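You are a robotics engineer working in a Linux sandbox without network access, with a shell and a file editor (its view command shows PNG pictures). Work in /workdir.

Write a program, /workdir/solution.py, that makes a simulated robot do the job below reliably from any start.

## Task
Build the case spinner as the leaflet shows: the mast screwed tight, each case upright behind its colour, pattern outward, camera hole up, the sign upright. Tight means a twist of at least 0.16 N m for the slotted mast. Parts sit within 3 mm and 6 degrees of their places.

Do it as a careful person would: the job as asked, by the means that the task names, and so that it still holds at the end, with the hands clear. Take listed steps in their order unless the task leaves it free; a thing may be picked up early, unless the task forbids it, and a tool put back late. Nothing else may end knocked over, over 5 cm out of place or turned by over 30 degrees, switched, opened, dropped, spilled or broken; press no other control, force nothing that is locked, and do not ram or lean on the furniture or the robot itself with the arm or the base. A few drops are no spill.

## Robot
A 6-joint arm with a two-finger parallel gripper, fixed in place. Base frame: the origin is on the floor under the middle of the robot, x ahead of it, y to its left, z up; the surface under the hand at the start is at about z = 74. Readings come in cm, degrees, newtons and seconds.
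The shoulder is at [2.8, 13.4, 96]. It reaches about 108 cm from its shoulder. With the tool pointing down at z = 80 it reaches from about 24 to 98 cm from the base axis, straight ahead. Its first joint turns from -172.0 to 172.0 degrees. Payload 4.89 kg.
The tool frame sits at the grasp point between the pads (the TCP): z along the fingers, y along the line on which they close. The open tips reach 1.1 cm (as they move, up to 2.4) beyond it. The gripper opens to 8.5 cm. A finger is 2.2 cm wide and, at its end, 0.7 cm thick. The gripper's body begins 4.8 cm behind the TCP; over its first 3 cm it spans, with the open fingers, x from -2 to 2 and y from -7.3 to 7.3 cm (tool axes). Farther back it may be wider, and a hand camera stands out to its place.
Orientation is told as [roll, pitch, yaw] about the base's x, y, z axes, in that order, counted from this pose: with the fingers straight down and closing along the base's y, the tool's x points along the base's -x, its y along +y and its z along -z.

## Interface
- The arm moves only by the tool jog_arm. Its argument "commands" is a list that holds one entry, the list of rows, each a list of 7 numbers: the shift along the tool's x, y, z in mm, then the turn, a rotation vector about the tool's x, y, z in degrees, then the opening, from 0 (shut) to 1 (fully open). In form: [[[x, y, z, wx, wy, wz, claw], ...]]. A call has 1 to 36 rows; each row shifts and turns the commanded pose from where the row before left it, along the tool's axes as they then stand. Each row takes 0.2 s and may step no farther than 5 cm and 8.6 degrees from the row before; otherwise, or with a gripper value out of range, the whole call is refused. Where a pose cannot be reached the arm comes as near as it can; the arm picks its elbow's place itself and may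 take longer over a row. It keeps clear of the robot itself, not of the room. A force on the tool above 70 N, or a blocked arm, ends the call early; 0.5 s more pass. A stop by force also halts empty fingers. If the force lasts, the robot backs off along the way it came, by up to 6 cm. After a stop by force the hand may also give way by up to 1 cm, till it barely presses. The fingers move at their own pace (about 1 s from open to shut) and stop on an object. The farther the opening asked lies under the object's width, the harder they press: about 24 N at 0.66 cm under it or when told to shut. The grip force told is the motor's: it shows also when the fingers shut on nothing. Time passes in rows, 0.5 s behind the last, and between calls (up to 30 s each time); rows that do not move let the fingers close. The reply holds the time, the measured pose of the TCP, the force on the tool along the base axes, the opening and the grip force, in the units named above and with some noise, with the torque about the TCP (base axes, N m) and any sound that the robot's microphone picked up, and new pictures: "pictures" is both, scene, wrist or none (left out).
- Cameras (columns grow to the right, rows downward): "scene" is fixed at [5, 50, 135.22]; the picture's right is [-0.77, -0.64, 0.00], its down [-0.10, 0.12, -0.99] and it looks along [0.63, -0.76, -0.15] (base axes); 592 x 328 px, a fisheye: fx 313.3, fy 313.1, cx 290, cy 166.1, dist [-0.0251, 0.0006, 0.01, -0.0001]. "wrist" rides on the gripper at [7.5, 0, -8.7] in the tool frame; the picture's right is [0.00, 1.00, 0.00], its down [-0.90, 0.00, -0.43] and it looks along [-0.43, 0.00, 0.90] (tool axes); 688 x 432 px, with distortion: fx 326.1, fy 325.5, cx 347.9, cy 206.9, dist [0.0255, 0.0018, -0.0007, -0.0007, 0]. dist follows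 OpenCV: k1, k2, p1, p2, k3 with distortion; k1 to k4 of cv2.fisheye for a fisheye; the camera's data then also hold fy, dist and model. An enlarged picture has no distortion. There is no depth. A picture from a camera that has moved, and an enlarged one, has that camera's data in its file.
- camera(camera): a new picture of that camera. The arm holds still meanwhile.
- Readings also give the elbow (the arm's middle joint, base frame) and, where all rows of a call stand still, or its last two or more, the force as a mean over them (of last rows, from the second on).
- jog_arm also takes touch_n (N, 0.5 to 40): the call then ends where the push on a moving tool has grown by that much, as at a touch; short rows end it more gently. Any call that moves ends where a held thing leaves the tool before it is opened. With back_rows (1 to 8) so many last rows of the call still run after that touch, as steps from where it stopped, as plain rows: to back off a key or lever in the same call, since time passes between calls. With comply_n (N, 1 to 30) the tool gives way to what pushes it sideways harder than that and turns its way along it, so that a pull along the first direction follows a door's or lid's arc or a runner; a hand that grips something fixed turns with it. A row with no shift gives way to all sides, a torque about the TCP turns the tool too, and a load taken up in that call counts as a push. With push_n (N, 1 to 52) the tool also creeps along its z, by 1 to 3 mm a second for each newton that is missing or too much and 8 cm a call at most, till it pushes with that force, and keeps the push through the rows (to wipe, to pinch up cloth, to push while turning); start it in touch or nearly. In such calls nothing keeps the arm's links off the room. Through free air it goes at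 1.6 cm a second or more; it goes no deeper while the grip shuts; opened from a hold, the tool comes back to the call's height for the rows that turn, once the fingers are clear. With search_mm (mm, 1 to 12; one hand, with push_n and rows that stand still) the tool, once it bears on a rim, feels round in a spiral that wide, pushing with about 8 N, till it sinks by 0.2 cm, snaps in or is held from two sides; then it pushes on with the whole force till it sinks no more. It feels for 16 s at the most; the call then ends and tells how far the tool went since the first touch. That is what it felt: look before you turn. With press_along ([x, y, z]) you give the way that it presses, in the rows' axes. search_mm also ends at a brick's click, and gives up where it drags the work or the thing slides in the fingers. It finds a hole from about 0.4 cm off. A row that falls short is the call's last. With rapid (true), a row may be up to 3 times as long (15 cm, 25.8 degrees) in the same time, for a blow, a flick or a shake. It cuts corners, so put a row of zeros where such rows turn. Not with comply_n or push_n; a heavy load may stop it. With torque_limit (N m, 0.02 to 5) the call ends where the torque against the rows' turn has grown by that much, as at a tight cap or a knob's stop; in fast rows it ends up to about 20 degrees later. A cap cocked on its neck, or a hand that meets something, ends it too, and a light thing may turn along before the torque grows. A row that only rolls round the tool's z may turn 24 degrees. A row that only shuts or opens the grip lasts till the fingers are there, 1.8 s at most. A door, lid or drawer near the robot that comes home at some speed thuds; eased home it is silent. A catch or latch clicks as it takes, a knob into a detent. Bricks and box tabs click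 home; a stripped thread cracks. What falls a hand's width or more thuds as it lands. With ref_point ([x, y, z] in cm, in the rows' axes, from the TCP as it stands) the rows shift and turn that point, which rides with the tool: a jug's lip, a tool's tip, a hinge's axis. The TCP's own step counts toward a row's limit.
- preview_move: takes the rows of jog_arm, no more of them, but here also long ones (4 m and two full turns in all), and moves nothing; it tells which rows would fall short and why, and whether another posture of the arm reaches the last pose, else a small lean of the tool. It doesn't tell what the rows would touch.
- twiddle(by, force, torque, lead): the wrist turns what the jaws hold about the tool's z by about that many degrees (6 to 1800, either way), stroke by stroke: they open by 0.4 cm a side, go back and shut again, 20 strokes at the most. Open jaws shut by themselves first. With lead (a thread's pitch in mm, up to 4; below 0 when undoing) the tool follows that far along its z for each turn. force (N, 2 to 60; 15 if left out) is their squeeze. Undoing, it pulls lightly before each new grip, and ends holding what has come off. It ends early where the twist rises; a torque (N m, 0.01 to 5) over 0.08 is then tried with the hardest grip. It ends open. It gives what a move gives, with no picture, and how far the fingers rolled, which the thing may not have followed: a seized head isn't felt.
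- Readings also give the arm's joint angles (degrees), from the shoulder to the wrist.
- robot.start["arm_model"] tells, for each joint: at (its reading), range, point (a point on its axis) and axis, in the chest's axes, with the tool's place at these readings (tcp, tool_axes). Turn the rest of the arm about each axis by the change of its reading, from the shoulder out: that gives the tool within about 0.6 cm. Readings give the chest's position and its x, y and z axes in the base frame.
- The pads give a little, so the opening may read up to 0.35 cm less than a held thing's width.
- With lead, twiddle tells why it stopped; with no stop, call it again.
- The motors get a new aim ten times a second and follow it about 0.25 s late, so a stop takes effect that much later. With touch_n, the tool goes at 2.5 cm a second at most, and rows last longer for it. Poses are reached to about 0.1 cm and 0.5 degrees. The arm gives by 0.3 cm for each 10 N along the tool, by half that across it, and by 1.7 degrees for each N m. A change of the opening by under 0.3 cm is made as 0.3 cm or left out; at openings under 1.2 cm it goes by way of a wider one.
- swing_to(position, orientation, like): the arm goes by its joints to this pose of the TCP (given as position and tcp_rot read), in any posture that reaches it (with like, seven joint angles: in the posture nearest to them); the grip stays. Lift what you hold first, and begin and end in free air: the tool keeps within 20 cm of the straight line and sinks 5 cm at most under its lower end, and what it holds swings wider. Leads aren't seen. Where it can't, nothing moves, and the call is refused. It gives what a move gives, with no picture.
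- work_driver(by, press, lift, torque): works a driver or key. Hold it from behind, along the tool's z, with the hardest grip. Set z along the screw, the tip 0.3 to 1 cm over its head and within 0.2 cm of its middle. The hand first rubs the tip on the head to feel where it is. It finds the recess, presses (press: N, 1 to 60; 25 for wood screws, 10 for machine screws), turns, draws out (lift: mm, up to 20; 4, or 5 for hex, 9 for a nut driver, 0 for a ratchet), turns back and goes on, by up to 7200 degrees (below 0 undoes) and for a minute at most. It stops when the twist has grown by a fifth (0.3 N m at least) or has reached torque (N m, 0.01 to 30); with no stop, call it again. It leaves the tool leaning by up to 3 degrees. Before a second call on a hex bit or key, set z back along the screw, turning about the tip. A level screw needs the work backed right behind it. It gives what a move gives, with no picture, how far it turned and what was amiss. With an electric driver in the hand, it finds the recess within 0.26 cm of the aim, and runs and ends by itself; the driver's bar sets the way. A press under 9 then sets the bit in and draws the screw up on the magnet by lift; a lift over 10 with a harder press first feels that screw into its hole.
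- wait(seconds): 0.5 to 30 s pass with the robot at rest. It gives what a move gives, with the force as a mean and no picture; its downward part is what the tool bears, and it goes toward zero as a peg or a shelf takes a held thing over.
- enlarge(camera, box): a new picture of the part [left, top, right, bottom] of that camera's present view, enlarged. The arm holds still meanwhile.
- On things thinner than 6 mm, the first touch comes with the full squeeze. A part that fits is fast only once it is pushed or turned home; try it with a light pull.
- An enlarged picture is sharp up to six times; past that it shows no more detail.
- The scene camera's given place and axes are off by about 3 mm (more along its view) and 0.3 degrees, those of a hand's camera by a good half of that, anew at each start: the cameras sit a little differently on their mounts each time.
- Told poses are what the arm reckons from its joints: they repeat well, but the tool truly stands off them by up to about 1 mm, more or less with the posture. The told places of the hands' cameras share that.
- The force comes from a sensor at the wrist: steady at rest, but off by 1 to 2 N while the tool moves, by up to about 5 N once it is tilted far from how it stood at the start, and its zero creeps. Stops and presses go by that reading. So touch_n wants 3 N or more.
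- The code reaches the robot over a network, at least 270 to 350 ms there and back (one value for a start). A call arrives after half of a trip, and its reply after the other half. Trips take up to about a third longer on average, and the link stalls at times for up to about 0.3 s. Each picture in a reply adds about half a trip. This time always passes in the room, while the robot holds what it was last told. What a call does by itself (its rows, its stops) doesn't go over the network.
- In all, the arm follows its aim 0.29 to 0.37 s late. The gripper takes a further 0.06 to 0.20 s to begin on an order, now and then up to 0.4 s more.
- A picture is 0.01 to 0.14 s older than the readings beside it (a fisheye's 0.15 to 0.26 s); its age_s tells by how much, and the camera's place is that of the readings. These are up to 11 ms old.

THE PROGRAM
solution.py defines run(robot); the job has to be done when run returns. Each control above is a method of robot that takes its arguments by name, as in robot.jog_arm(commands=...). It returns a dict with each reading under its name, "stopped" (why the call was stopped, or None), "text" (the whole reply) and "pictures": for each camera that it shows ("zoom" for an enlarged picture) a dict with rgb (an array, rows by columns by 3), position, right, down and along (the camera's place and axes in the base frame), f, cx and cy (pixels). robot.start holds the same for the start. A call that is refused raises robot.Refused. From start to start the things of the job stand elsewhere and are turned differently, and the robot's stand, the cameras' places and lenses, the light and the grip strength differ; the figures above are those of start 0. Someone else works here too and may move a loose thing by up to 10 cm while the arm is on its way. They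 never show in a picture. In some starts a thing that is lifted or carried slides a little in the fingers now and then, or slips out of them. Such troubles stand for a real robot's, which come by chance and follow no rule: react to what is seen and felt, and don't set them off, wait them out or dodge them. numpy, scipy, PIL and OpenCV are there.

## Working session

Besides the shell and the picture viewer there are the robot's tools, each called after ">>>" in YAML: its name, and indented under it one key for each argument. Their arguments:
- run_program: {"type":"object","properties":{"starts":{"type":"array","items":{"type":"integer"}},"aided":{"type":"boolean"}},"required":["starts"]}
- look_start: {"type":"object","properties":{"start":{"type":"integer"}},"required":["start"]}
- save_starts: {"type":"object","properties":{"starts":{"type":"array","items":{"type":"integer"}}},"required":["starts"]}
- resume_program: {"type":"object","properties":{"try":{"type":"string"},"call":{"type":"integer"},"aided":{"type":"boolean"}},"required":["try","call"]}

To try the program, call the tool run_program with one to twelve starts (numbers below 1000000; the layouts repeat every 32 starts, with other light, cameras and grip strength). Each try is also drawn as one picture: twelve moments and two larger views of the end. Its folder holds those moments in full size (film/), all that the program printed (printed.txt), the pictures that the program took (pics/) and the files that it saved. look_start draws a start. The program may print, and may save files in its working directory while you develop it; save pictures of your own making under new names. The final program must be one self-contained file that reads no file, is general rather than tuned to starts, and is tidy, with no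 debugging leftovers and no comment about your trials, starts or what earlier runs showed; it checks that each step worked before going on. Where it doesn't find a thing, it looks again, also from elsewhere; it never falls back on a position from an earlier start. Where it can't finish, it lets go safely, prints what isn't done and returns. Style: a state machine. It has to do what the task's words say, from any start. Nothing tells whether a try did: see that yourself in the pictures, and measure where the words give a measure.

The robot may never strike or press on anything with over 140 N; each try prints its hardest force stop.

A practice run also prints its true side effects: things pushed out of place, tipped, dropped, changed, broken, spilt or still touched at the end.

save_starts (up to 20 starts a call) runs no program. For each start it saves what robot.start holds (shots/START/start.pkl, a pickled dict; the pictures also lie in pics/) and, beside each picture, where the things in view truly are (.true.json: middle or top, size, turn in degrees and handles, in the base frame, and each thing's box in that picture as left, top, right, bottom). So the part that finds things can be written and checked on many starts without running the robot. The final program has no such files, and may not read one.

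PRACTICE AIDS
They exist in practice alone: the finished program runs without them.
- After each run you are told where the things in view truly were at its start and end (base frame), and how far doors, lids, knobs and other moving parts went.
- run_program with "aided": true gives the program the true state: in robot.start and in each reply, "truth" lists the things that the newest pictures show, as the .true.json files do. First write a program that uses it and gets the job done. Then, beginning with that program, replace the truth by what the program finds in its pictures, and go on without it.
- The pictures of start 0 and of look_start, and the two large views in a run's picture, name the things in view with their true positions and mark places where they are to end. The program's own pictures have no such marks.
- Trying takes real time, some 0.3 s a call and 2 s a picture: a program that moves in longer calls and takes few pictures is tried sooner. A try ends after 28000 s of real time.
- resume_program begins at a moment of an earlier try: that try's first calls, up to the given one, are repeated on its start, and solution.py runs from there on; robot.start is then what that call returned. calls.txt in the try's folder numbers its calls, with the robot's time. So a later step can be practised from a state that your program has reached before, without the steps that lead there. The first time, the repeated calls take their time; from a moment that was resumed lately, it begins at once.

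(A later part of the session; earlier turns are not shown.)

```bash
cd /workdir && cat src/20_parts.py src/60_plan.py
```

```text
# --------------------------------------------------------------------------
# The parts. Each has its origin under its middle and z up as it is built in.
# --------------------------------------------------------------------------

TABLE_TOP = 74.0
MAT_THICKNESS = 0.8
COLOURS = ('blue', 'pink', 'orange', 'green')   # round the disc, counter-clockwise from its x axis
FOOT_TOP, SHOULDER, STUD_TOP = 1.2, 5.7, 7.1
RING_HEIGHT, DISC_PLATE, DISC_HEIGHT = 0.9, 0.4, 2.6
PEG_CIRCLE, PEG_HEIGHT = 5.8, 0.95
HOLDER_FLOOR, HOLDER_FRONT, HOLDER_HEIGHT = 0.9, 3.3, 6.0
CASE_HALF, CASE_HEIGHT = 4.25, 14.9
MAST_HEIGHT, MAST_HEAD, SLOT_DEPTH = 15.8, 2.8, 1.7
THREAD_PITCH, THREAD_LENGTH = 1.25, 0.5
SIGN_HEIGHT = 6.0
CAMERA_HOLE = np.mgrid[0.9:1.6:4j, -0.5:-0.5:1j, 12.5:12.9:3j].reshape(3, -1).T   # the half that lies off a case's middle
SIGN_BAND = np.mgrid[-5:5:25j, 0:0:1j, 5.2:5.6:2j].reshape(3, -1).T                 # the pattern along the sign's top
BOX_RESTS = {'upright': np.eye(4), 'on its back': turn(x=-90), 'on its front': turn(x=90),
             'on its left end': turn(y=-90), 'on its right end': turn(y=90)}


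class Kind:
    """The shape of a sort of part, the turn about z that leaves it as it was, and the ways it can rest.

    A flat part also has a rack to stand in, and a mark: points that lack its paint and so tell which way round it is.
    """

    def __init__(self, name, solids, period=360, rests=None, rack=None, mark=None, lying_looks=None):
        self.name, self.solids, self.period, self.rack, self.mark = name, solids, period, rack, mark
        self.lying_looks = lying_looks or solids
        self.corners = np.vstack([solid.points for solid in solids])
        self.centre = (self.corners.max(0) + self.corners.min(0)) / 2
        self.half = self.corners.max(0) - self.centre
        self.radius = np.linalg.norm(self.corners - self.centre, axis=1).max()
        self.body = np.unique(np.vstack([s.lattice(max(0.6, s.radius / 8)) for s in solids if s.is_hard]), axis=0)
        self.rests = {name: self.grounded(attitude) for name, attitude in (rests or {'upright': np.eye(4)}).items()}

    def looks(self, where):
        """The solids that the camera sees at a pose."""
        return self.solids if abs(where[2, 2]) > 0.7 else self.lying_looks

    def grounded(self, attitude):
        """The pose with this attitude that has the middle over the origin and the lowest point at z = 0."""
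        middle = carry(attitude, self.centre)
        return shift(-middle[0], -middle[1], -carry(attitude, self.corners)[:, 2].min()) @ attitude


def disc_solids():
    solids = [lathe([(9.49, 0), (9.49, DISC_PLATE - 0.03)], sides=24),
              lathe([(9.51, DISC_PLATE - 0.03), (9.51, DISC_PLATE - 0.01)], 'white', sides=72, is_hard=False),
              lathe([(1.7, DISC_PLATE), (1.7, DISC_HEIGHT)], sides=16)]
    arc = np.linspace(-1, 1, 17) * math.acos(7.1 / 9.12)
    field = [(9.12 * math.cos(a), 9.12 * math.sin(a), z) for a in arc for z in (DISC_PLATE - 0.01, DISC_PLATE)]
    peg = box((-0.3, 0.3), (-0.3, 0.3), (DISC_PLATE, DISC_PLATE + PEG_HEIGHT)).points
    for side, colour in enumerate(COLOURS):
        solids.append(Solid(carry(turn(z=90 * side), field), colour, is_hard=False))
        solids += [Solid(carry(turn(z=90 * side) @ shift(PEG_CIRCLE, y), peg)) for y in (-3, 3)]
    return solids


def holder_solids():
    """The tall wall is on the +y side."""
    wall = [(x, y, z) for x in (-4.65, 4.65)
            for y, z in ((0.945, 0), (0.945, HOLDER_HEIGHT), (0.8, HOLDER_HEIGHT), (0.645, HOLDER_HEIGHT - 0.3), (0.645, 0))]
    return [box((-4.65, 4.65), (-0.945, 0.945), (0, HOLDER_FRONT), 'purple'), Solid(wall, 'purple')]


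def case_solids(colour):
    """The pattern faces -y and the hollow side +y; the side walls are cut away below the top corners."""
    arc = np.radians([0, 22.5, 45, 67.5, 90])

    def slab(layers, top_end, bottom_end):
        points = []
        for side, (y, inset) in itertools.product((-1, 1), layers):
            x = side * (CASE_HALF - 1.1 + (1.1 - inset) * np.cos(arc))
            rise = (1.1 - inset) * np.sin(arc)
            top = zip(x, CASE_HEIGHT - 1.1 + rise) if top_end is None else [(x[0], top_end[side > 0])]
            bottom = zip(x, 1.1 - rise) if bottom_end is None else [(x[0], bottom_end[side > 0])]
            points += [(a, y, z) for a, z in (*top, *bottom)]
        return Solid(points, colour)

    back = [(-0.58, 0.45), (-0.5, 0.2), (-0.35, 0.06), (-0.15, 0.0)]
    full = back + [(0.4, 0.0), (0.58, 0.08)]
    return [slab(back, None, None), slab(full, None, (12.4, 11.9)), slab(full, (10.4, 8.9), None)]


def mast_solids():
    """The slot runs along x."""
    neck = MAST_HEIGHT - MAST_HEAD
    return [lathe([(1.6, neck), (1.6, MAST_HEIGHT)], 'black'), lathe([(0.8, 2.4), (0.8, neck)], 'metal', sides=24),
            lathe([(1.1, 0), (1.1, 1.8), (0.8, 2.4)], 'metal', sides=24)]


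def mast_gleam():
    """Of a lying mast's polished shaft only the strip that does not mirror the mat stands out."""
    return [mast_solids()[0], lathe([(0.62, 1.8), (0.62, MAST_HEIGHT - MAST_HEAD)], 'gleam', sides=16),
            lathe([(0.85, 0), (0.85, 1.8)], 'gleam', sides=16)]


MAT = Kind('mat', [box((-15.5, 15.5), (-40, 40), (MAT_THICKNESS - 0.05, MAT_THICKNESS), 'mat'),
                   box((-12, 12), (-36, 36), (0, 0.1))], 180)
FOOT = Kind('foot', [lathe([(7.6, 0), (7.6, FOOT_TOP - 0.25), (7.52, FOOT_TOP - 0.08), (7.35, FOOT_TOP)], 'black', sides=72),
                     lathe([(0.8, FOOT_TOP), (0.8, SHOULDER - 0.15), (0.65, SHOULDER)], sides=16),
                     lathe([(0.4, SHOULDER), (0.4, STUD_TOP)], sides=12)], 0)
RING = Kind('ring', [lathe([(2.4, 0), (2.4, RING_HEIGHT)], 'yellow')], 0)
COLLAR = Kind('collar', [lathe([(1.5, 0), (1.5, RING_HEIGHT)], 'black')], 0)
DISC = Kind('disc', disc_solids())
MAST = Kind('mast', mast_solids(), 0, {'upright': np.eye(4), 'lying': turn(y=87.8)}, lying_looks=mast_gleam())
HOLDER = Kind('holder', holder_solids(), 360, BOX_RESTS)
MAST_PEG = Kind('peg', [lathe([(0.33, 0), (0.33, 1.0)], 'wood', sides=16)], 0)
CASE_RACK = Kind('rack', [box((-4.1, 4.1), y, (0, 2.4)) for y in ((-1.5, -0.7), (0.7, 1.5))])
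SIGN_RACK = Kind('rack', [box((-4.1, 4.1), y, (0, 1.4)) for y in ((-1.0, -0.3), (0.3, 1.0))])
CASES = {colour: Kind(colour + ' case', case_solids(colour), 360, BOX_RESTS, CASE_RACK, CAMERA_HOLE) for colour in COLOURS}
SIGN = Kind('sign', [box((-5.49, 5.49), (-0.19, 0.19), (0, SIGN_HEIGHT - 0.02), 'paper'),
                     box((-5.5, 5.5), (-0.2, 0.2), (SIGN_HEIGHT - 0.02, SIGN_HEIGHT), 'white', is_hard=False)],
            180, BOX_RESTS, SIGN_RACK, SIGN_BAND)
NEEDED = {FOOT: 1, DISC: 1, **{case: 1 for case in CASES.values()}, HOLDER: 4, MAST: 1, SIGN: 1, RING: 1, COLLAR: 1}


class Thing:
    """A thing in the room, at the pose where it was last seen."""

    def __init__(self, kind, where):
        self.kind, self.pose = kind, where
        self.base = None        # what it is built in on
        self.is_lost = False    # it is no longer where it was last seen

    @property
    def middle(self):
        return carry(self.pose, self.kind.centre)

    def distance(self, points):
        local = carry(inverse(self.pose), points)
        return np.min([solid.distance(local) for solid in self.kind.solids if solid.is_hard], axis=0)

    @property
    def rest(self):
        """The name of the way of resting that is nearest to its attitude."""
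        if self.kind is MAST:
            return 'upright' if self.pose[2, 2] > 0.7 else 'lying'
        return max(self.kind.rests, key=lambda name: self.kind.rests[name][2, :3] @ self.pose[2, :3])

    @property
    def is_on_edge(self):
        """Whether it is a flat part that stands as it would in a rack."""
        return self.kind.rack is not None and abs(self.pose[2, 1]) < 0.7

    @property
    def footing(self):
        """The frame that has its origin under the thing's middle, and z up as it rests."""
        return self.pose @ inverse(self.kind.rests[self.rest])

    def flips(self):
        """The thing as it is, and turned over about each of its axes, unless that stands it on its head."""
        middle = shift(*self.kind.centre)
        poses = [self.pose @ middle @ flip @ inverse(middle) for flip in (turn(), turn(z=180), turn(x=180), turn(y=180))]
        return [Thing(self.kind, where) for i, where in enumerate(poses) if i == 0 or where[2, 2] > -0.5]

    def levelled(self, pivot):
        """The same thing, tilted about a point to lie exactly as its way of resting has it."""
        if self.kind is MAST and self.rest == 'lying':
            axis = self.pose[:3, 2]
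            now, meant = axis, carry(turn(z=heading(axis)), MAST.rests['lying'][:3, 2])
        else:
            now, meant = self.pose[:3, :3] @ self.kind.rests[self.rest][2, :3], UP
        tilt = turn(*unit(np.cross(now, meant)) * angle_between(now, meant))
        return Thing(self.kind, shift(*pivot) @ tilt @ shift(*-pivot) @ self.pose)


# --------------------------------------------------------------------------
# Planning
# --------------------------------------------------------------------------

X_AXIS, Y_AXIS = np.eye(3)[:2]
PAD_HALF = 1.1
APPROACH, LIFT, RETREAT = 10.0, 5.0, 6.0
SAG = 2.3       # how far a part may slide down in the fingers unseen
AMPLE = 2.6


class Grasp:
    """A way to hold a part: the tool's pose in the part's frame, and the opening on it and on the way to it."""

    def __init__(self, tip, way, closing, width, room, cost, can_build=True):
        self.tool = pose(np.array([np.cross(closing, way), closing, way]).T, tip - way * tip_reach(width))
        self.width, self.opening, self.cost, self.can_build = width, width + room, cost, can_build


def slanted(lean, down=-UP):
    """The fingers' direction, leant from one that points down at the part toward the part's x axis."""
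    return down * math.cos(math.radians(lean)) + X_AXIS * math.sin(math.radians(lean))


def corner_drop(lean):
    """How far a leaning finger's corner lies under the middle of its tip."""
    return PAD_HALF * abs(math.sin(math.radians(lean)))


def round_grasps(width, height):
    return [Grasp(height * UP, -UP, turn(z=yaw)[:3, 1], width, room, 0.0)
            for yaw in range(0, 360, 15) for room in (2.4, 1.3)]


def lying_grasps(down, width, depths, offsets=(0.5, 2.0), rooms=(2.0, 1.2), frame=np.eye(4)):
    """Grasps along a frame's z axis on a part that lies on a face; they lean along its x axis, so that it can be stood up."""
    grasps = []
    for lean, x, side, depth, room, end in itertools.product((0, 20, 35, 45, 55), offsets, (-1, 1), depths, rooms, (-1, 1)):
        tip = np.array([-end * x, 0, width / 2]) + down * (depth - corner_drop(lean))
        grasps.append(Grasp(tip, slanted(end * lean, down), side * UP, width, room, 1.0 - depth, can_build=False))
        grasps[-1].tool = frame @ grasps[-1].tool
    return grasps


def mast_grasps():
    grasps = round_grasps(3.2, MAST_HEIGHT - 3.3)
    for lean, height, side in itertools.product((35, 45, 55, 75, 90, 105, 120), (3.7, 5, 6.5, 8, 9.5, 11), (-1, 1)):
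        tip = np.array([1.05 - corner_drop(90 - lean), 0, height])
        grasps.append(Grasp(tip, slanted(lean), side * Y_AXIS, 1.6, 2.0, 0.1 * abs(height - 8), can_build=False))
    return grasps


def holder_grasps():
    grasps = []
    for x, lean, side in itertools.product((0, -2, 2, -2.7, 2.7, -3.3, 3.3), range(-60, 61, 15), (-1, 1)):
        cost = 0.05 * abs(x) + (0.4 if x * side > 0 else 0.0)
        for room in (2.0, 1.2):
            if abs(lean) <= 30:
                tip = np.array([x, 0.795, HOLDER_FRONT + 0.35 + corner_drop(lean)])
                grasps.append(Grasp(tip, slanted(lean), side * Y_AXIS, 0.3, room, cost))
            if abs(x) < 3 or abs(lean) <= 15:
                tip = np.array([x, 0, 0.7 + corner_drop(lean)])
                grasps.append(Grasp(tip, slanted(lean), side * Y_AXIS, 1.89, room, cost + 0.3))
    return grasps + lying_grasps(Y_AXIS, HOLDER_FRONT, (0.45, 0.0)) + lying_grasps(-Y_AXIS, HOLDER_HEIGHT, (0.65, 0.0))


def case_grasps():
    """A hollow case sits firmly by a top corner, with the camera outside that; lying, it just fits into the open hand."""
    grasps = [Grasp(np.array([3.25 * side, 0, CASE_HEIGHT - 1.1]) + depth * slanted(lean), slanted(lean), -side * Y_AXIS,
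                    1.14, room, 1.7 - depth)
              for side in (-1, 1) for lean in range(-40, 41, 10) for depth in (1.7, 1.2) for room in (2.0, 1.3)]
    across = shift(-CASE_HALF, 0, CASE_HEIGHT / 2) @ turn(y=90)
    return grasps + [grasp for down in (Y_AXIS, -Y_AXIS)
                     for grasp in lying_grasps(down, 2 * CASE_HALF, (0.43,), (-0.8, -2.5), (0.8,), across)]


def sign_grasps():
    grasps = [Grasp(np.array([x, 0, SIGN_HEIGHT - 3.4 + corner_drop(lean)]), slanted(lean), side * Y_AXIS, 0.4, room, 0.15 * abs(x))
              for x in (0, -2, 2, -3.5, 3.5) for lean in range(-45, 46, 15) for side in (-1, 1) for room in (2.0, 1.2)]
    return grasps + [grasp for down in (Y_AXIS, -Y_AXIS) for grasp in lying_grasps(down, SIGN_HEIGHT, (0.11,), (-0.8, 1.5))]


GRASPS = {RING: round_grasps(4.8, 0.2), COLLAR: round_grasps(3.0, 0.2), DISC: round_grasps(3.4, 0.7),
          MAST: mast_grasps(), HOLDER: holder_grasps(), SIGN: sign_grasps(), **{case: case_grasps() for case in CASES.values()}}
LEAFLET = Kind('leaflet', [box((0, 15), (-27, 27), (0, 34))])
SHELF = Kind('shelf', [box((0, 30), (-80, 80), (0, 30))])


def way_off(tools):
    """The way in which the open hand leaves a part: up, or backward if it leans far."""
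    return np.where(tools[..., 2:3, 2] > -0.84, -tools[..., :3, 2], UP)


def set_down_rise(thing):
    return 3.5 if thing.kind.rack else 2.0


class Plan:
    """How a thing is held, where it goes, and from how far above it is lowered there."""

    def __init__(self, thing, grasp, goal, rise, cost):
        self.thing, self.goal, self.rise, self.cost = thing, goal, rise, cost
        self.chosen, self.grasp = grasp, copy.copy(grasp)   # the second follows how the thing truly sits in the hand


class Planner:
    """Finds grasps, places to set things down, places to look from, and ways that touch nothing."""

    def __init__(self, world, kinematics):
        self.world, self.kinematics = world, kinematics
        self.random = np.random.default_rng(1)
        self.failures = collections.Counter()   # of grasps

    def obstacles(self, spared=None):
        """The things, and the room behind and above the mat that the leaflet and the shelf may take up."""
        things = [thing for thing in self.world.things if thing is not spared]
        for mat in self.world.every(MAT):
            things += [Thing(LEAFLET, shift(*mat.pose[:3, 3]) @ shift(19.3) @ turn(y=35)), Thing(SHELF, shift(*mat.pose[:3, 3]) @ shift(18, 0, 64))]
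        return things

    def balls(self, tools, width, load=None):
        """The hand, the wrist's joints and the points of a load, slid or not, as balls for each pose of the tool."""
        balls = hand_balls(round(width, 1))
        if load is not None:
            balls = np.vstack([balls, np.c_[load, np.zeros(len(load))], np.c_[load, np.zeros(len(load))]])
        centres = balls[:, :3] @ tools[:, :3, :3].transpose(0, 2, 1) + tools[:, None, :3, 3]
        if load is not None:
            centres[:, -len(load):, 2] -= SAG
        return np.concatenate([centres, self.kinematics.solve(tools)[2]], 1), np.r_[balls[:, 3], 6.0, 6.0, 6.0]

    def clearances(self, tools, width, obstacles, load=None):
        """For the table and each obstacle, and for each pose of the tool: the gap, up to an ample one."""
        centres, radii = self.balls(np.array(tools), width, load)
        gaps = np.full((1 + len(obstacles), len(tools)), AMPLE)
        gaps[0] = np.minimum(AMPLE, (centres[..., 2] - radii).min(1) - TABLE_TOP)
        by_axis = np.ascontiguousarray(centres.transpose(2, 0, 1))
        lows, highs = by_axis - radii - AMPLE, by_axis + radii + AMPLE
        low, high = lows.min((1, 2)), highs.max((1, 2))
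        for row, thing in zip(gaps[1:], obstacles):
            middle, extent = thing.middle, np.abs(thing.pose[:3, :3]) @ thing.kind.half
            if (low < middle + extent).all() and (high > middle - extent).all():
                tool, ball = np.nonzero(((lows < (middle + extent)[:, None, None]) & (highs > (middle - extent)[:, None, None])).all(0))
                if len(tool):
                    np.minimum.at(row, tool, thing.distance(centres[tool, ball]) - radii[ball])
        return gaps

    def tightness(self, grasp, where, thing, way_out):
        """A cost for how near the hand comes to things, holding a part at a pose and leaving it open; infinite for a touch."""
        tool, others = where @ grasp.tool, self.obstacles(thing)
        shut = self.clearances([shift(z=rise) @ tool for rise in (0, 2, LIFT)], grasp.width, others).min(1)
        if shut.min() < 0.08:
            return math.inf
        leaving = [shift(*way_out * distance) @ tool for distance in (0, 1.2, 2.5, 4, 6, 8, APPROACH)]
        opened = self.clearances(leaving, grasp.opening, others + [Thing(thing.kind, where)]).min(1)
        gaps = np.minimum(np.r_[shut, AMPLE], opened)
        return math.inf if gaps.min() < 0.08 else 3 * np.square(np.maximum(0.9 - gaps, 0)).sum()

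    def strain(self, tools, offsets):
        """A cost for each pose that grows with lean and near the end of the reach; infinite if it or a pose off it is beyond."""
        reserve, last, _ = self.kinematics.solve(tools)
        for offset in offsets:
            beside = tools.copy()
            beside[:, :3, 3] += offset
            reserve = np.minimum(reserve, self.kinematics.solve(beside)[0])
        lean = np.degrees(np.arccos(np.clip(-tools[:, 2, 2], -1, 1)))
        cost = 0.015 * lean + 0.25 * np.maximum(4 - reserve, 0) + 0.003 * np.abs(last)
        return np.where((reserve < 0) | (lean > 63) | (np.abs(tools[:, 2, 1]) > 0.35), math.inf, cost)

    def strain_at_goal(self, tools, rise):
        return self.strain(tools, [(rise + SAG) * UP, RETREAT * way_off(tools)])

    def plans(self, thing, goals, rise, is_building=True):
        """Ways to take a thing to one of some poses, coming down from a rise above it; the cheapest first.

        The costs of tightness at both ends are slow to find, so they are added only as a way comes up in the queue.
        """
        grasps = [grasp for grasp in GRASPS[thing.kind] if grasp.can_build or not is_building]
        holds = np.array([grasp.tool for grasp in grasps])
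        picks = thing.pose @ holds
        costs = self.strain(picks, [LIFT * UP, -APPROACH * picks[:, :3, 2]])
        costs += [grasp.cost + 0.5 * self.failures[grasp] for grasp in grasps]
        costs = costs + np.reshape([self.strain_at_goal(goal @ holds, rise) for goal in goals], (-1, len(costs)))
        at_pick = functools.cache(lambda h: self.tightness(grasps[h], thing.pose, thing, -picks[h, :3, 2]))
        queue = sorted((cost, 0, g, h) for (g, h), cost in np.ndenumerate(costs) if cost < math.inf)
        tried = 0
        while queue:
            cost, known, g, h = heapq.heappop(queue)
            if known == 2:
                yield Plan(thing, grasps[h], goals[g], rise, cost)
            elif known == 0 or tried < 400:
                cost += self.tightness(grasps[h], goals[g], thing, way_off(goals[g] @ holds[h])) if known else at_pick(h)
                tried += known
                if cost < math.inf:
                    heapq.heappush(queue, (cost, known + 1, g, h))

    def free_places(self, thing, rests):
        """Poses on the most open parts of the mat or, for a flat part on edge, in the empty racks."""
        mat, others = self.world.the(MAT), self.obstacles(thing)
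        racks = [rack.pose for rack in self.world.every(thing.kind.rack)
                 if all(other.distance(carry(rack.pose, 2 * UP)) > 1.5 for other in others if other.kind in NEEDED)]
        spots = carry(mat.pose, np.mgrid[-10:8.1:2, -34:34.1:2, 1:2].reshape(3, -1).T * (1, 1, MAT_THICKNESS))
        room = np.min([other.distance(spots + height * UP) for other in others if other is not mat for height in (0.5, 3)], axis=0)
        costs = 0.3 * np.maximum(13 - room, 0) + 0.01 * np.linalg.norm(spots - thing.middle, axis=1)
        places = []
        for attitude in (thing.kind.rests[rest] for rest in rests):
            if Thing(thing.kind, attitude).is_on_edge:
                places += [rack @ turn(z=yaw) @ attitude for rack in racks for yaw in (0, 180)]
                continue
            radius, chosen = np.linalg.norm(carry(attitude, thing.kind.corners)[:, :2], axis=1).max(), []
            for i in np.argsort(costs):
                if len(chosen) < 5 and room[i] > radius + 0.9 and all(math.dist(spots[i], spots[j]) > 5 for j in chosen):
                    chosen.append(i)
            places += [shift(*spots[i]) @ turn(z=yaw) @ attitude for i in chosen for yaw in range(0, 360, 30)]
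        return places

    def in_the_way(self, part, seat):
        """The other loose things that lie in a part's seat, or just over or under it."""
        column = np.vstack([carry(shift(z=rise) @ seat, part.kind.body) for rise in (-1.5, 0, 3)])
        return [thing for kind in NEEDED if kind is not FOOT for thing in self.world.loose(kind)
                if thing is not part and thing.distance(column).min() < 0.6]

    def ways_aside(self, thing, rests):
        return self.plans(thing, self.free_places(thing, rests), set_down_rise(thing), False)

    def detour(self, thing, goals, rise):
        """A plan that sets a thing down, upright if it can, where it can be taken on to its goal or to a better rest."""
        ladder = [['upright'], [rest for rest in thing.kind.rests if rest.endswith('end')], [thing.rest]]
        onward = [(goals, rise, True)]
        for rests in ladder:
            places = self.free_places(thing, rests)
            for plan in itertools.islice(self.plans(thing, places, set_down_rise(thing), False), 12):
                before, thing.pose = thing.pose, plan.goal
                can_go_on = any(any(self.plans(thing, *way)) for way in onward)
                thing.pose = before
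                if can_go_on:
                    return plan
            onward.append((places, set_down_rise(thing), False))
        return None

    def cost_at(self, thing, grasp, goal, rise):
        """The cost of putting a thing that is held to a goal."""
        tool = goal @ grasp.tool
        return self.strain_at_goal(tool[None], rise)[0] + self.tightness(grasp, goal, thing, way_off(tool))

    def way_back(self, plan):
        """A plan that sets the thing that is held down on a free place."""
        thing, rise = plan.thing, set_down_rise(plan.thing)
        for grasp in (plan.grasp, plan.chosen):
            plans = [Plan(thing, grasp, goal, rise, self.cost_at(thing, grasp, goal, rise) + (0 if goal[2, 2] > 0.9 else 5))
                     for goal in self.free_places(thing, thing.kind.rests)]
            if any(other.cost < math.inf for other in plans):
                return min(plans, key=lambda other: other.cost)
        raise Trouble(f'there is no place to set the {thing.kind.name} down')

    def viewpoint(self, target, yaw, tilt, distance, camera):
        """A pose in reach and in free air from which the camera sees a point about as asked, or None."""
        options = itertools.product((0, -25, 25, -50, 50, -80, 80, 180), (1, 0.6, 1.3, 0.2), (0, 5, -4, 11))
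        for swing, share, farther in sorted(options, key=lambda o: abs(o[0]) / 25 + 3 * abs(o[1] - 1) + abs(o[2]) / 6):
            tool = turn(z=yaw + swing) @ turn(y=12 - tilt * share) @ pose(POINTING_DOWN)
            sight = (turn(z=yaw + swing) @ turn(y=-tilt * share))[:3, :3] @ -UP
            tool = shift(*(target - (distance + farther) * sight - carry(tool, camera.mount[:3, 3]))) @ tool
            if self.kinematics.reserve(tool) > 1.5 and self.clearances([tool], FULL_OPENING, self.obstacles()).min() > 2.5:
                return tool
        return None

    def is_open(self, a, b, width, obstacles, load):
        """Tells whether the straight way from a to b is in reach and no tighter than it has to be; least, if it is plumb."""
        tools = np.array([a] + self.kinematics.between(a, b, 2.0, 8.0))
        reserve = self.kinematics.solve(tools)[0]
        if reserve.min() < min(0.0, reserve[0] - 0.1):
            return False
        gaps = self.clearances(tools, width, obstacles, load)
        if np.abs(a - b)[:2].max() < 1e-3:
            return bool((gaps.min(1) > np.minimum(0.3, gaps[:, 0] - 0.1)).all())
        return bool((gaps[:, 1:].min(1) > np.clip(gaps[:, [0, -1]].min(1) - 0.15, 0.5, 1.5)).all())

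    def route(self, start, goal, width, held=None, grasp=None):
        """Waypoints that lead up from a pose, across above the loose things, and down to another pose."""
        obstacles, load = self.obstacles(held), None if held is None else carry(inverse(grasp.tool), held.kind.body)
        is_open = functools.partial(self.is_open, width=width, obstacles=obstacles, load=load)
        depth = max(tool[2, 3] - (centres[0, :, 2] - radii).min()
                    for tool in (start, goal) for centres, radii in [self.balls(tool[None], width, load)])
        is_short = math.dist(start[:2, 3], goal[:2, 3]) < 4 and gap(start, goal)[1] < 15
        lowest = max(start[2, 3], goal[2, 3]) if is_short else TABLE_TOP + (7 if held else 9) + depth
        for rise in range(0, 24, 3):
            first, last = (shift(z=max(0.0, lowest + rise - tool[2, 3])) @ tool for tool in (start, goal))
            if is_open(first, last) and is_open(start, first) and is_open(goal, last):
                return [first, last, goal]
        way = self.way_round(start, goal, is_open, lambda tool: self.clearances([tool], width, obstacles, load).min() > 1.2)
        waypoints, here = [], 0
        while here < len(way) - 1:
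            here = next(there for there in range(len(way) - 1, here, -1) if there == here + 1 or is_open(way[here], way[there]))
            waypoints.append(way[here])
        return waypoints

    def way_round(self, start, goal, is_open, is_roomy):
        """Grows ways from both ends, first straight up and then by steps at random, until two of them can be joined."""
        trees = [[[end]] + [[end, above] for above in (shift(z=rise) @ end for rise in (1.5, 3, 6, 9)) if is_open(end, above)]
                 for end in (start, goal)]
        for attempt in range(2000):
            ways, others = trees[attempt % 2], trees[1 - attempt % 2]
            way = ways[self.random.integers(len(ways))]
            step = self.random.normal((-1, 0, 1, 0, 0, 0), (4, 4, 3, 8, 8, 25)) * self.random.uniform(0.4, 1.6)
            attitude = self.kinematics.attitude(way[-1]) + step[3:]
            tool = tool_pose(way[-1][:3, 3] + step[:3], attitude[2], attitude[:2])
            if self.kinematics.reserve(tool) > 0.5 and is_roomy(tool) and is_open(way[-1], tool):
                ways.append(way + [tool])
                for other in (min(others, key=lambda other: np.dot(gap(other[-1], tool), (1, 0.15))), others[-1]):
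                    if is_open(tool, other[-1]):
                        joined = ways[-1] + other[::-1]
                        return joined[::-1] if attempt % 2 else joined
        raise Trouble('no free way was found')
```

```bash
cd /workdir && cat src/10_geometry.py src/30_hand.py src/50_world.py
```

```text
"""Builds the phone case spinner that the leaflet shows.

The hand camera finds every part by fitting a model of its outline. A planner
picks a grasp that is in reach and clear of the other things both where the
part is taken and where it goes. A state machine takes the leaflet's steps in
their order and checks each one by eye before it goes on.

Lengths are in cm, angles in degrees, poses are 4 x 4 matrices in the base frame.
"""
import collections
import copy
import enum
import functools
import heapq
import itertools
import math

import cv2
import numpy as np
from scipy.linalg import block_diag
from scipy.spatial import ConvexHull
from scipy.spatial.transform import Rotation

UP = np.array([0.0, 0.0, 1.0])


class Trouble(Exception):
    """A step did not go as planned."""


# --------------------------------------------------------------------------
# Geometry
# --------------------------------------------------------------------------

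def pose(axes=None, origin=(0, 0, 0)):
    matrix = np.eye(4)
    if axes is not None:
        matrix[:3, :3] = axes
    matrix[:3, 3] = origin
    return matrix


def shift(x=0.0, y=0.0, z=0.0):
    return pose(None, (x, y, z))


def turn(x=0.0, y=0.0, z=0.0):
    """The turn by a rotation vector."""
    return pose(cv2.Rodrigues(np.radians([x, y, z]))[0])


def screw(six):
    """The pose of a shift followed by a rotation vector."""
    return shift(*six[:3]) @ turn(*six[3:])


def inverse(matrix):
    return pose(matrix[:3, :3].T, -matrix[:3, :3].T @ matrix[:3, 3])


def carry(matrix, points):
    return np.asarray(points, float) @ matrix[:3, :3].T + matrix[:3, 3]


def rotation_vector(axes):
    return Rotation.from_matrix(axes).as_rotvec(degrees=True)


def unit(vector):
    return vector / np.maximum(np.linalg.norm(vector, axis=-1, keepdims=True), 1e-9)


def angle_between(a, b):
    return math.degrees(math.acos(np.clip(unit(a) @ unit(b), -1, 1)))


def heading(vector):
    return math.degrees(math.atan2(vector[1], vector[0]))


def wrap(angle):
    return (angle + 180.0) % 360.0 - 180.0


def gap(a, b):
    """The distance and the angle between two poses."""
    return (np.linalg.norm(a[:3, 3] - b[:3, 3]),
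            np.linalg.norm(rotation_vector(a[:3, :3].T @ b[:3, :3])))


def ramp(value, low, high):
    return np.clip((value - low) / (high - low), 0.0, 1.0)


class Solid:
    """A convex piece of a thing; for clearances it counts as a box or an upright cylinder."""

    def __init__(self, points, paint=None, is_round=False, is_hard=True):
        points = np.asarray(points, float)
        hull = ConvexHull(points)
        self.points = points[hull.vertices]
        self.planes = np.unique(hull.equations.round(5), axis=0)
        self.centre = (points.max(0) + points.min(0)) / 2
        self.half = (points.max(0) - points.min(0)) / 2
        self.radius = np.linalg.norm(self.half)
        self.paint, self.is_round, self.is_hard = paint, is_round, is_hard

    def distance(self, points):
        beyond = np.abs(points - self.centre)
        if self.is_round:
            beyond = np.stack([np.hypot(beyond[..., 0], beyond[..., 1]), beyond[..., 2]], -1) - self.half[1:]
        else:
            beyond = beyond - self.half
        return np.linalg.norm(np.maximum(beyond, 0), axis=-1) + np.minimum(beyond.max(-1), 0)

    def entry(self, eye, rays):
        """How far along each ray it enters the solid; infinite where it misses."""
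        slope = rays @ self.planes[:, :3].T
        slope[np.abs(slope) < 1e-9] = 1e-9
        along = -(self.planes[:, :3] @ eye + self.planes[:, 3]) / slope
        first = np.where(slope < 0, along, -np.inf).max(1)
        last = np.where(slope > 0, along, np.inf).min(1)
        return np.where((first < last) & (last > 0), first, np.inf)

    def lattice(self, pitch):
        """Points that fill the solid."""
        lines = [np.linspace(-half, half, max(2, math.ceil(2 * half / pitch) + 1)) for half in self.half]
        points = np.array(list(itertools.product(*lines)))
        if self.is_round:
            flat = np.hypot(points[:, 0], points[:, 1])
            points[:, :2] *= np.minimum(1, self.half[0] / np.maximum(flat, 1e-6))[:, None]
        return points + self.centre


def box(x, y, z, paint=None, **options):
    return Solid(list(itertools.product(x, y, z)), paint, **options)


def lathe(profile, paint=None, sides=36, **options):
    """A round solid from (radius, height) pairs."""
    angles = np.linspace(0, 2 * math.pi, sides, endpoint=False)
    points = [(r * math.cos(a), r * math.sin(a), z) for r, z in profile for a in angles]
    return Solid(points, paint, is_round=True, **options)


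# --------------------------------------------------------------------------
# The hand and the arm
# --------------------------------------------------------------------------

FULL_OPENING = 8.5
POINTING_DOWN = np.diag([-1.0, 1.0, -1.0])
WRIST_RANGE = 165.0


def tip_reach(width):
    """How far the finger tips stand beyond the TCP at an opening."""
    return math.sqrt(5.715 ** 2 - (width / 2 - 0.49) ** 2) - 3.2


def hand_links(width):
    """The links of both fingers as (one end, other end, radius, half width); the ends are (y, z) in the tool frame."""
    face, tip = width / 2, tip_reach(width)
    swing = math.asin(3.76 / 5.715) - math.asin((face - 0.49) / 5.715) - 0.12
    knuckle = (3.06 + 3.45 * math.cos(swing), -8.34 + 3.45 * math.sin(swing))
    inner, outer = (face + 0.78, tip - 4.49), (face + 2.57, tip - 5.0)
    links = [((face + 0.35, tip - 0.35), (face + 0.35, tip - 3.5), 0.35, 1.1),
             ((face + 0.9, tip - 1.0), (face + 0.9, tip - 4.0), 0.42, 0.85),
             (inner, outer, 0.6, 1.4), (outer, knuckle, 0.65, 1.35),
             (knuckle, (3.06, -8.34), 0.65, 0.7), (inner, (1.27, -7.7), 0.65, 1.85)]
    return [((side * a[0], a[1]), (side * b[0], b[1]), radius, half) for side in (-1, 1) for a, b, radius, half in links]


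@functools.lru_cache(maxsize=256)
def hand_balls(width):
    """Balls (x, y, z, radius) in the tool frame that fill the fingers, the hand's body, the camera and the wrist."""
    balls = []
    for a, b, radius, half in hand_links(width):
        spine = np.linspace(a, b, math.ceil(math.dist(a, b) / radius / 1.3) + 1)
        across = np.linspace(radius - half, half - radius, math.ceil(2 * (half - radius) / radius / 1.3) + 1)
        balls += [(x, y, z, radius) for y, z in spine for x in across]
    balls += [(0, y, -6.4, 1.6) for y in (-1.2, 0, 1.2)] + [(0, y, -8.4, 1.7) for y in (-2.6, -0.9, 0.9, 2.6)]
    balls += [(2.6 * math.cos(a), 2.6 * math.sin(a), -11.4, 1.25) for a in np.arange(12) * math.pi / 6]
    balls += [(0, 0, z, 3.9) for z in (-14, -16, -18, -21)] + [(0, 0, -25, 5.5)]
    balls += [(8.3, 0, -10, 2.0), (6, 0, -11.4, 0.8), (4.6, 0, -12, 0.8)]
    balls += [(-4.4, y, z, 1.3) for y in (-0.6, 0.6) for z in (-9.4, -11.2)]
    return np.array(balls)


def tool_pose(position, yaw, lean=(0.0, 0.0)):
    """The tool at a yaw, then leant from straight down by a level rotation vector."""
    return shift(*position) @ turn(*lean) @ turn(z=yaw) @ pose(POINTING_DOWN)


class Kinematics:
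    """The arm's joints for poses of the tool, in the posture with the elbow up and the wrist down."""

    def __init__(self, start):
        model = start['arm_model']
        points = np.array(model['point']) + start['chest position']
        tcp = np.array(model['tcp']) + start['chest position']
        across = np.array(model['axis'][1])
        shoulder, elbow, wrist = (p - across * ((p - points[0]) @ across) for p in points[[1, 3, 4]])
        bend, roll = np.array(model['axis'][5]), np.array(model['axis'][6])
        self.origin = shoulder
        self.upper, self.fore = math.dist(shoulder, elbow), math.dist(elbow, wrist)
        self.link = abs((points[6] - points[4]) @ bend)
        self.hand = abs((tcp - points[5]) @ roll)
        self.offset = (tcp - roll * self.hand - shoulder) @ across

    def solve(self, tools):
        """For each pose: its reserve of reach, the last joint's angle, and three points on the arm."""
        x_axis, z_axis = tools[:, :3, 0], tools[:, :3, 2]
        centre = tools[:, :3, 3] - self.hand * z_axis - self.origin
        flat = np.maximum(np.hypot(centre[:, 0], centre[:, 1]), self.offset + 1e-6)
        first = np.arctan2(centre[:, 1], centre[:, 0]) - np.arcsin(self.offset / flat)
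        out = np.stack([np.cos(first), np.sin(first), 0 * first], -1)
        across = np.cross(UP, out)
        sideways = (z_axis * across).sum(1)
        link = np.cross(unit(z_axis - across * sideways[:, None]), across)
        wrist = centre - self.offset * across - self.link * link
        span = np.linalg.norm(wrist, axis=1)
        last = np.degrees(np.arctan2(-(x_axis * np.cross(z_axis, link)).sum(1), -(x_axis * link).sum(1)))
        reserve = np.minimum.reduce([self.upper + self.fore - 0.7 - span, span - 22.0, flat - 24.0,
                                     40 * (0.94 - np.abs(sideways)), 20 * ((link * out).sum(1) - 0.1),
                                     WRIST_RANGE - np.abs(last)])
        joints = np.stack([wrist + 4.0 * across, wrist + self.offset * across, wrist - 6.0 * unit(wrist)], 1)
        return reserve, last, joints + self.origin

    def reserve(self, tool):
        return self.solve(tool[None])[0][0]

    def attitude(self, tool):
        """The tool's lean, and its yaw unwrapped so that the last joint stays in its range."""
        z_axis = tool[:3, 2]
        lean = unit(np.cross(-UP, z_axis)) * angle_between(-UP, z_axis)
        yaw = heading(-(turn(*-lean) @ tool)[:3, 0])
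        expected = heading(tool[:3, 3] - self.hand * z_axis - self.origin) - 12 - self.solve(tool[None])[1][0]
        return np.array([lean[0], lean[1], expected + wrap(yaw - expected)])

    def between(self, a, b, stride, swing):
        """Poses on the straight way from a to b, without a, at most a stride and a swing apart; it starts and ends gently."""
        first, last = self.attitude(a), self.attitude(b)
        count = math.ceil(max(math.dist(a[:3, 3], b[:3, 3]) / stride, np.linalg.norm(last - first) / swing))
        steps = [0.35, *[1.0] * max(0, count - 1), 0.5, 0.15] if count > 1 else [1.0]
        poses = []
        for share in np.cumsum(steps) / sum(steps):
            attitude = first + share * (last - first)
            poses.append(tool_pose(a[:3, 3] + share * (b[:3, 3] - a[:3, 3]), attitude[2], attitude[:2]))
        return poses


class Arm:
    """Moves the tool to poses in the base frame, and keeps the last readings."""

    def __init__(self, robot):
        self.robot = robot
        self.reading = robot.start
        self.kinematics = Kinematics(robot.start)
        self.offset = np.zeros(3)
        self.aim = self.tool
        self.opening = FULL_OPENING

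    @property
    def told(self):
        axes = Rotation.from_euler('xyz', self.reading['tcp_rot'], degrees=True).as_matrix()
        return pose(axes @ POINTING_DOWN, self.reading['position'])

    @property
    def tool(self):
        return shift(*self.offset) @ self.told

    @property
    def width(self):
        return self.reading['width']

    @property
    def force(self):
        return np.array(self.reading['wrist_force'])

    def agree_with(self, tool):
        """Counts further moves from where the camera's data put the tool."""
        self.offset = (tool - self.told)[:3, 3]
        self.aim = pose(self.aim[:3, :3], tool[:3, 3])

    def call(self, control, **arguments):
        """Runs a control that moves the tool by itself, and gives its reply's text."""
        self.reading = getattr(self.robot, control)(**arguments)
        self.aim = self.tool
        return self.reading['text']

    def run(self, poses, **options):
        """Goes through poses that lie a row apart; tells why it was stopped, if it was."""
        for first in range(0, len(poses), 36):
            batch, rows, begin = poses[first:first + 36], [], self.aim
            for before, after in zip([begin] + batch, batch):
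                step = inverse(before) @ after
                rows.append([*map(float, 10 * step[:3, 3]), *map(float, rotation_vector(step[:3, :3])),
                             self.opening / FULL_OPENING])
            self.reading = self.robot.jog_arm(commands=[rows], pictures='none', **options)
            self.aim, text = batch[-1], self.reading['text']
            if "row's line" in text:
                way = unit(self.aim[:3, 3] - begin[:3, 3])
                self.aim = shift(*way * ((self.tool - self.aim)[:3, 3] @ way)) @ self.aim
            distance, angle = gap(self.aim, self.tool)
            is_free = np.linalg.norm(self.force) < 5
            if 'the measured one' in text or distance > 1.5 or (is_free and (distance > 0.45 or angle > 1.2)):
                self.aim = self.tool
            if self.reading['stopped'] or 'stopped in row' in text or 'out of reach' in text:
                return self.reading['stopped'] or text
        return None

    def move(self, *waypoints, stride=4.0, swing=8.0, **options):
        poses, last = [], self.aim
        for waypoint in waypoints:
            if max(gap(last, waypoint)) > 1e-3:
                poses += self.kinematics.between(last, waypoint, stride, swing) + [waypoint]
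            last = waypoint
        return self.run(poses[:-1], **options)

    def feel(self, *waypoints, force, stride=0.4):
        """Goes through poses, but no farther than a touch; tells whether it was stopped."""
        return self.move(*waypoints, stride=stride, swing=2.0, touch_n=force) is not None

    def press_down(self, force, search):
        """Feels round for a hole, at most so many mm off, and pushes what is held down into it."""
        row = [0.0] * 6 + [self.opening / FULL_OPENING]
        self.call('jog_arm', commands=[[row] * 3], pictures='none', push_n=force, search_mm=search,
                  press_along=(-self.aim[2, :3]).tolist())

    def set_opening(self, width):
        if min(width, FULL_OPENING) != self.opening:
            self.opening = min(width, FULL_OPENING)
            self.run([self.aim])


# --------------------------------------------------------------------------
# What is known of the table
# --------------------------------------------------------------------------

# How far a pose may be off, in shift and turn:
GUESSED = (1.5, 1.5, 0.6, 5.0, 5.0, 15.0)
LEVEL = (1.0, 1.0, 0.02, 0.1, 0.1, 10.0)        # standing flat on what is under it
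IN_A_RACK = (1.0, 1.0, 0.02, 4.0, 0.1, 10.0)    # along its own axes
SEATED = (0.3, 0.3, 0.5, 3.0, 3.0, 3.0)
BUILT_IN = (0.15, 0.15, 0.02, 0.2, 0.2, 1.5)
ON_THE_POST = (0.3, 0.3, 0.02, 0.1, 0.1, 10.0)
AT_HAND = (0.3, 0.3, 0.03, 0.2, 0.2, 1.5)       # just seen from near by
GRIPPED = (0.15, 0.06, 0.04, 1.5, 0.5, 1.0)     # along the tool's axes
SLID = (0.8, 0.06, 0.8, 1.0, 8.0, 1.0)
WELL_SEEN = 0.5


class World:
    """The things that were found, and the means to find them."""

    def __init__(self, things=()):
        self.things = list(things)

    def every(self, kind):
        return [thing for thing in self.things if thing.kind is kind and not thing.is_lost]

    def the(self, kind):
        if not self.every(kind):
            raise Trouble(f'the {kind.name} is not in sight')
        return self.every(kind)[0]

    def loose(self, kind):
        return [thing for thing in self.every(kind) if thing.base is None]

    def missing(self):
        return [kind for kind, count in NEEDED.items() if len(self.every(kind)) < count]

    def move(self, thing, where):
        """Gives a thing a new pose; what is built in on it goes along."""
        for rider in self.things:
            if rider.base is thing:
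                self.move(rider, where @ inverse(thing.pose) @ rider.pose)
        thing.pose = where

    def floor(self, x, y, below=math.inf):
        """The height of what a thing would rest on, of the flat things that begin below some height."""
        height = np.full(np.shape(x), TABLE_TOP)
        for kind, top in ((MAT, MAT_THICKNESS), (FOOT, FOOT_TOP), (DISC, DISC_PLATE)):
            for thing in [thing for thing in self.every(kind) if thing.pose[2, 3] < below]:
                local = carry(inverse(thing.pose), np.stack([x, y, 0 * x + thing.pose[2, 3]], -1))
                local[..., 2] = kind.solids[0].centre[2]
                height = np.where(kind.solids[0].distance(local) < 0, np.maximum(height, thing.pose[2, 3] + top), height)
        return height

    def grounded(self, thing, spared):
        """The same thing as it would lie flat on what is under it."""
        flat = thing.levelled(thing.middle)
        lowest = carry(flat.pose, flat.kind.corners)[:, 2].min()
        under = World([other for other in self.things if other is not spared])
        return Thing(thing.kind, shift(z=under.floor(*flat.middle[:2], lowest + 0.6) - lowest) @ flat.pose)

    def rack_for(self, thing):
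        """The rack that an upright case or sign must be standing in, unless that is known already."""
        place, racks = carry(thing.pose, UP) - UP, self.every(thing.kind.rack)
        if (thing.kind.rack is None or thing.rest != 'upright' or place[2] > TABLE_TOP + 2
                or len(racks) == sum(kind.rack is thing.kind.rack for kind in NEEDED)
                or any(math.dist(rack.pose[:3, 3], place) < 4 for rack in racks)):
            return []
        return [Thing(thing.kind.rack, shift(*place) @ turn(z=heading(thing.pose[:3, 0])))]

    def fit(self, thing, views, spread, spared=None, **options):
        others = [other for other in self.things if not other.is_lost and other is not spared and other.kind is not MAT]
        return Fit(thing, views, others + self.rack_for(thing), spread, **options)

    def follow(self, thing, views, spread, **options):
        """Brings a thing's pose up to date; tells whether the views show it near where it was."""
        fit = self.fit(thing, views, spread, **options)
        if fit.support >= WELL_SEEN:
            self.move(thing, fit.pose)
        return fit.support >= WELL_SEEN

    def follow_spinner(self, views):
        """Brings the foot, with all that is built on it, and the disc's turn up to date; tells whether they are still there."""
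        foot = self.the(FOOT)
        top = next((disc for disc in self.every(DISC) if disc.base), foot)
        holders = [Solid(carry(inverse(top.pose) @ holder.pose, solid.points), solid.paint)
                   for holder in self.every(HOLDER) if holder.base for solid in HOLDER.solids]
        whole = Kind('spinner', top.kind.solids + holders, top.kind.period)
        fit = self.fit(Thing(whole, top.pose), views, ON_THE_POST, top, reaches=(0.8, 0.4, 0.2, 0.12))
        if fit.support < WELL_SEEN + 0.15:
            hull = Hull(views, top.middle - 14, top.middle + 14, lambda x, y: 0 * x + top.pose[2, 3], [])
            fits = [self.fit(Thing(whole, guess), views, ON_THE_POST, top) for guess in hull.guesses(top.kind, 'upright', 2)]
            fit = max([fit] + [other for other in fits if other.support > fit.support + 0.1], key=lambda fit: fit.support)
        if fit.support >= WELL_SEEN:
            self.move(foot, shift(*(fit.pose - top.pose)[:2, 3]) @ foot.pose)
            self.move(top, top.pose @ turn(z=heading((inverse(top.pose) @ fit.pose)[:3, 0])))
        return not fit.is_refuted

    def settle(self, thing, views, spared=None, **options):
        """Fits a guess to views; one that all but rests flat on what is under it is taken to do so."""
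        spared = spared or thing
        fit = self.fit(thing, views, GUESSED, spared, **options)
        flat = self.grounded(fit.thing, spared)
        distance, angle = math.dist(flat.middle, fit.thing.middle), gap(flat.pose, fit.pose)[1]
        if angle > 25 or distance > (2.2 if flat.is_on_edge else 1.2) or (flat.is_on_edge and flat.footing[2, 3] > TABLE_TOP + 1):
            return fit
        if flat.is_on_edge:
            level = self.fit(flat, views, IN_A_RACK, spared, frame=flat.footing, reaches=(1.2, 0.8, 0.4, 0.2))
        else:
            level = self.fit(flat, views, LEVEL, spared, reaches=(0.8, 0.4, 0.2))
        leeway = 0.25 if thing.kind is MAST or (distance < 0.35 and angle < 4) else 0.13
        return level if level.support > fit.support - leeway else fit

    def recognise(self, thing, views):
        """Fits a thing anew; a holder looks much the same when it is turned over, so it is tried each way round."""
        guesses = thing.flips() if thing.kind is HOLDER else [thing]
        return max((self.settle(guess, views, thing) for guess in guesses), key=lambda fit: fit.support)

    def is_taken(self, thing):
        """Tells whether another part is known to be in this one's place."""
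        body = carry(thing.pose, thing.kind.body)
        return any((other.distance(body) < 0.05).mean() > (0.12 if other.kind is thing.kind else 0.45)
                   for kind in NEEDED for other in self.every(kind) if math.dist(other.middle, thing.middle) < 20)

    def search(self, kind, views, low, high, least=WELL_SEEN):
        """Adds the things of a kind that are missing and that the views show over an area."""
        wanted = NEEDED.get(kind, 1) - len(self.every(kind))
        screens = [thing for thing in self.things if thing.kind not in (MAT, FOOT, DISC) and not thing.is_lost]
        hull = Hull(views, low, high, self.floor, screens)
        fits = []
        for rest in kind.rests:
            guesses = hull.guesses(kind, rest, 3 + (3 if rest == 'upright' else 1) * wanted)
            fits += [self.settle(Thing(kind, guess), views, reaches=(1.5, 0.8, 0.4, 0.2)) for guess in guesses]
            if wanted == 1 and any(fit.support > 0.8 and not self.is_taken(fit.thing) for fit in fits):
                break
        for _ in range(wanted):
            fits = [fit for fit in fits if fit.support > least - 0.15 and not self.is_taken(fit.thing)]
            fits = [self.settle(fit.thing, views, reaches=(0.5, 0.2)) for fit in fits]
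            best = max(fits, key=lambda fit: fit.support, default=None)
            if best is None or best.support < least:
                break
            fits.remove(best)
            self.add(self.right_way_round(best.thing, views) if kind.rack else self.recognise(best.thing, views).thing)

    def right_way_round(self, part, views):
        """Of the poses of a flat part that have the same outline, the one with its mark where that is seen."""
        def cover(thing):
            pixels = [(view, view.project(carry(thing.pose, thing.kind.mark))) for view in views]
            paints = [sample(view.paint(thing.kind.solids[0].paint), at[None])[0][view.shows(at)] for view, at in pixels]
            return np.hstack([1.0, *paints]).mean()

        return self.settle(min(part.flips(), key=cover), views, reaches=(0.5, 0.2)).thing

    def add(self, thing):
        lost = [other for other in self.things if other.kind is thing.kind and other.is_lost]
        if lost:
            self.things.remove(min(lost, key=lambda other: math.dist(other.middle, thing.middle)))
        self.things += [thing] + self.rack_for(thing)

    def search_table(self, kinds, views):
        """Searches the mat and the table round it; twice, since a part that is found explains what it hides."""
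        middle = self.the(MAT).middle[:2]
        for kind in kinds * 2:
            if kind in self.missing():
                self.search(kind, views, middle - (27, 56), middle + (19.5, 56))

    def find_peg(self, views):
        """Adds the peg that the mast stands on or has fallen from."""
        for mast in self.every(MAST):
            if mast.rest == 'upright':
                self.things.append(Thing(MAST_PEG, mast.pose))
            else:
                self.search(MAST_PEG, views, mast.middle[:2] - 9, mast.middle[:2] + 9)

    def is_gone(self, thing, views):
        """Tells whether views should show a thing plainly and do not."""
        views = [view for view in views if math.dist(thing.middle, view.eye[:3, 3]) < 50
                 and view.shows(view.project(carry(thing.pose, thing.kind.corners))).mean() > 0.8]
        return self.fit(thing, views, SEATED, reaches=(0.5, 0.25)).is_refuted

    def check_loose_things(self, views):
        for thing in [thing for kind in NEEDED if kind is not FOOT for thing in self.loose(kind)]:
            thing.is_lost = self.is_gone(thing, views)
```

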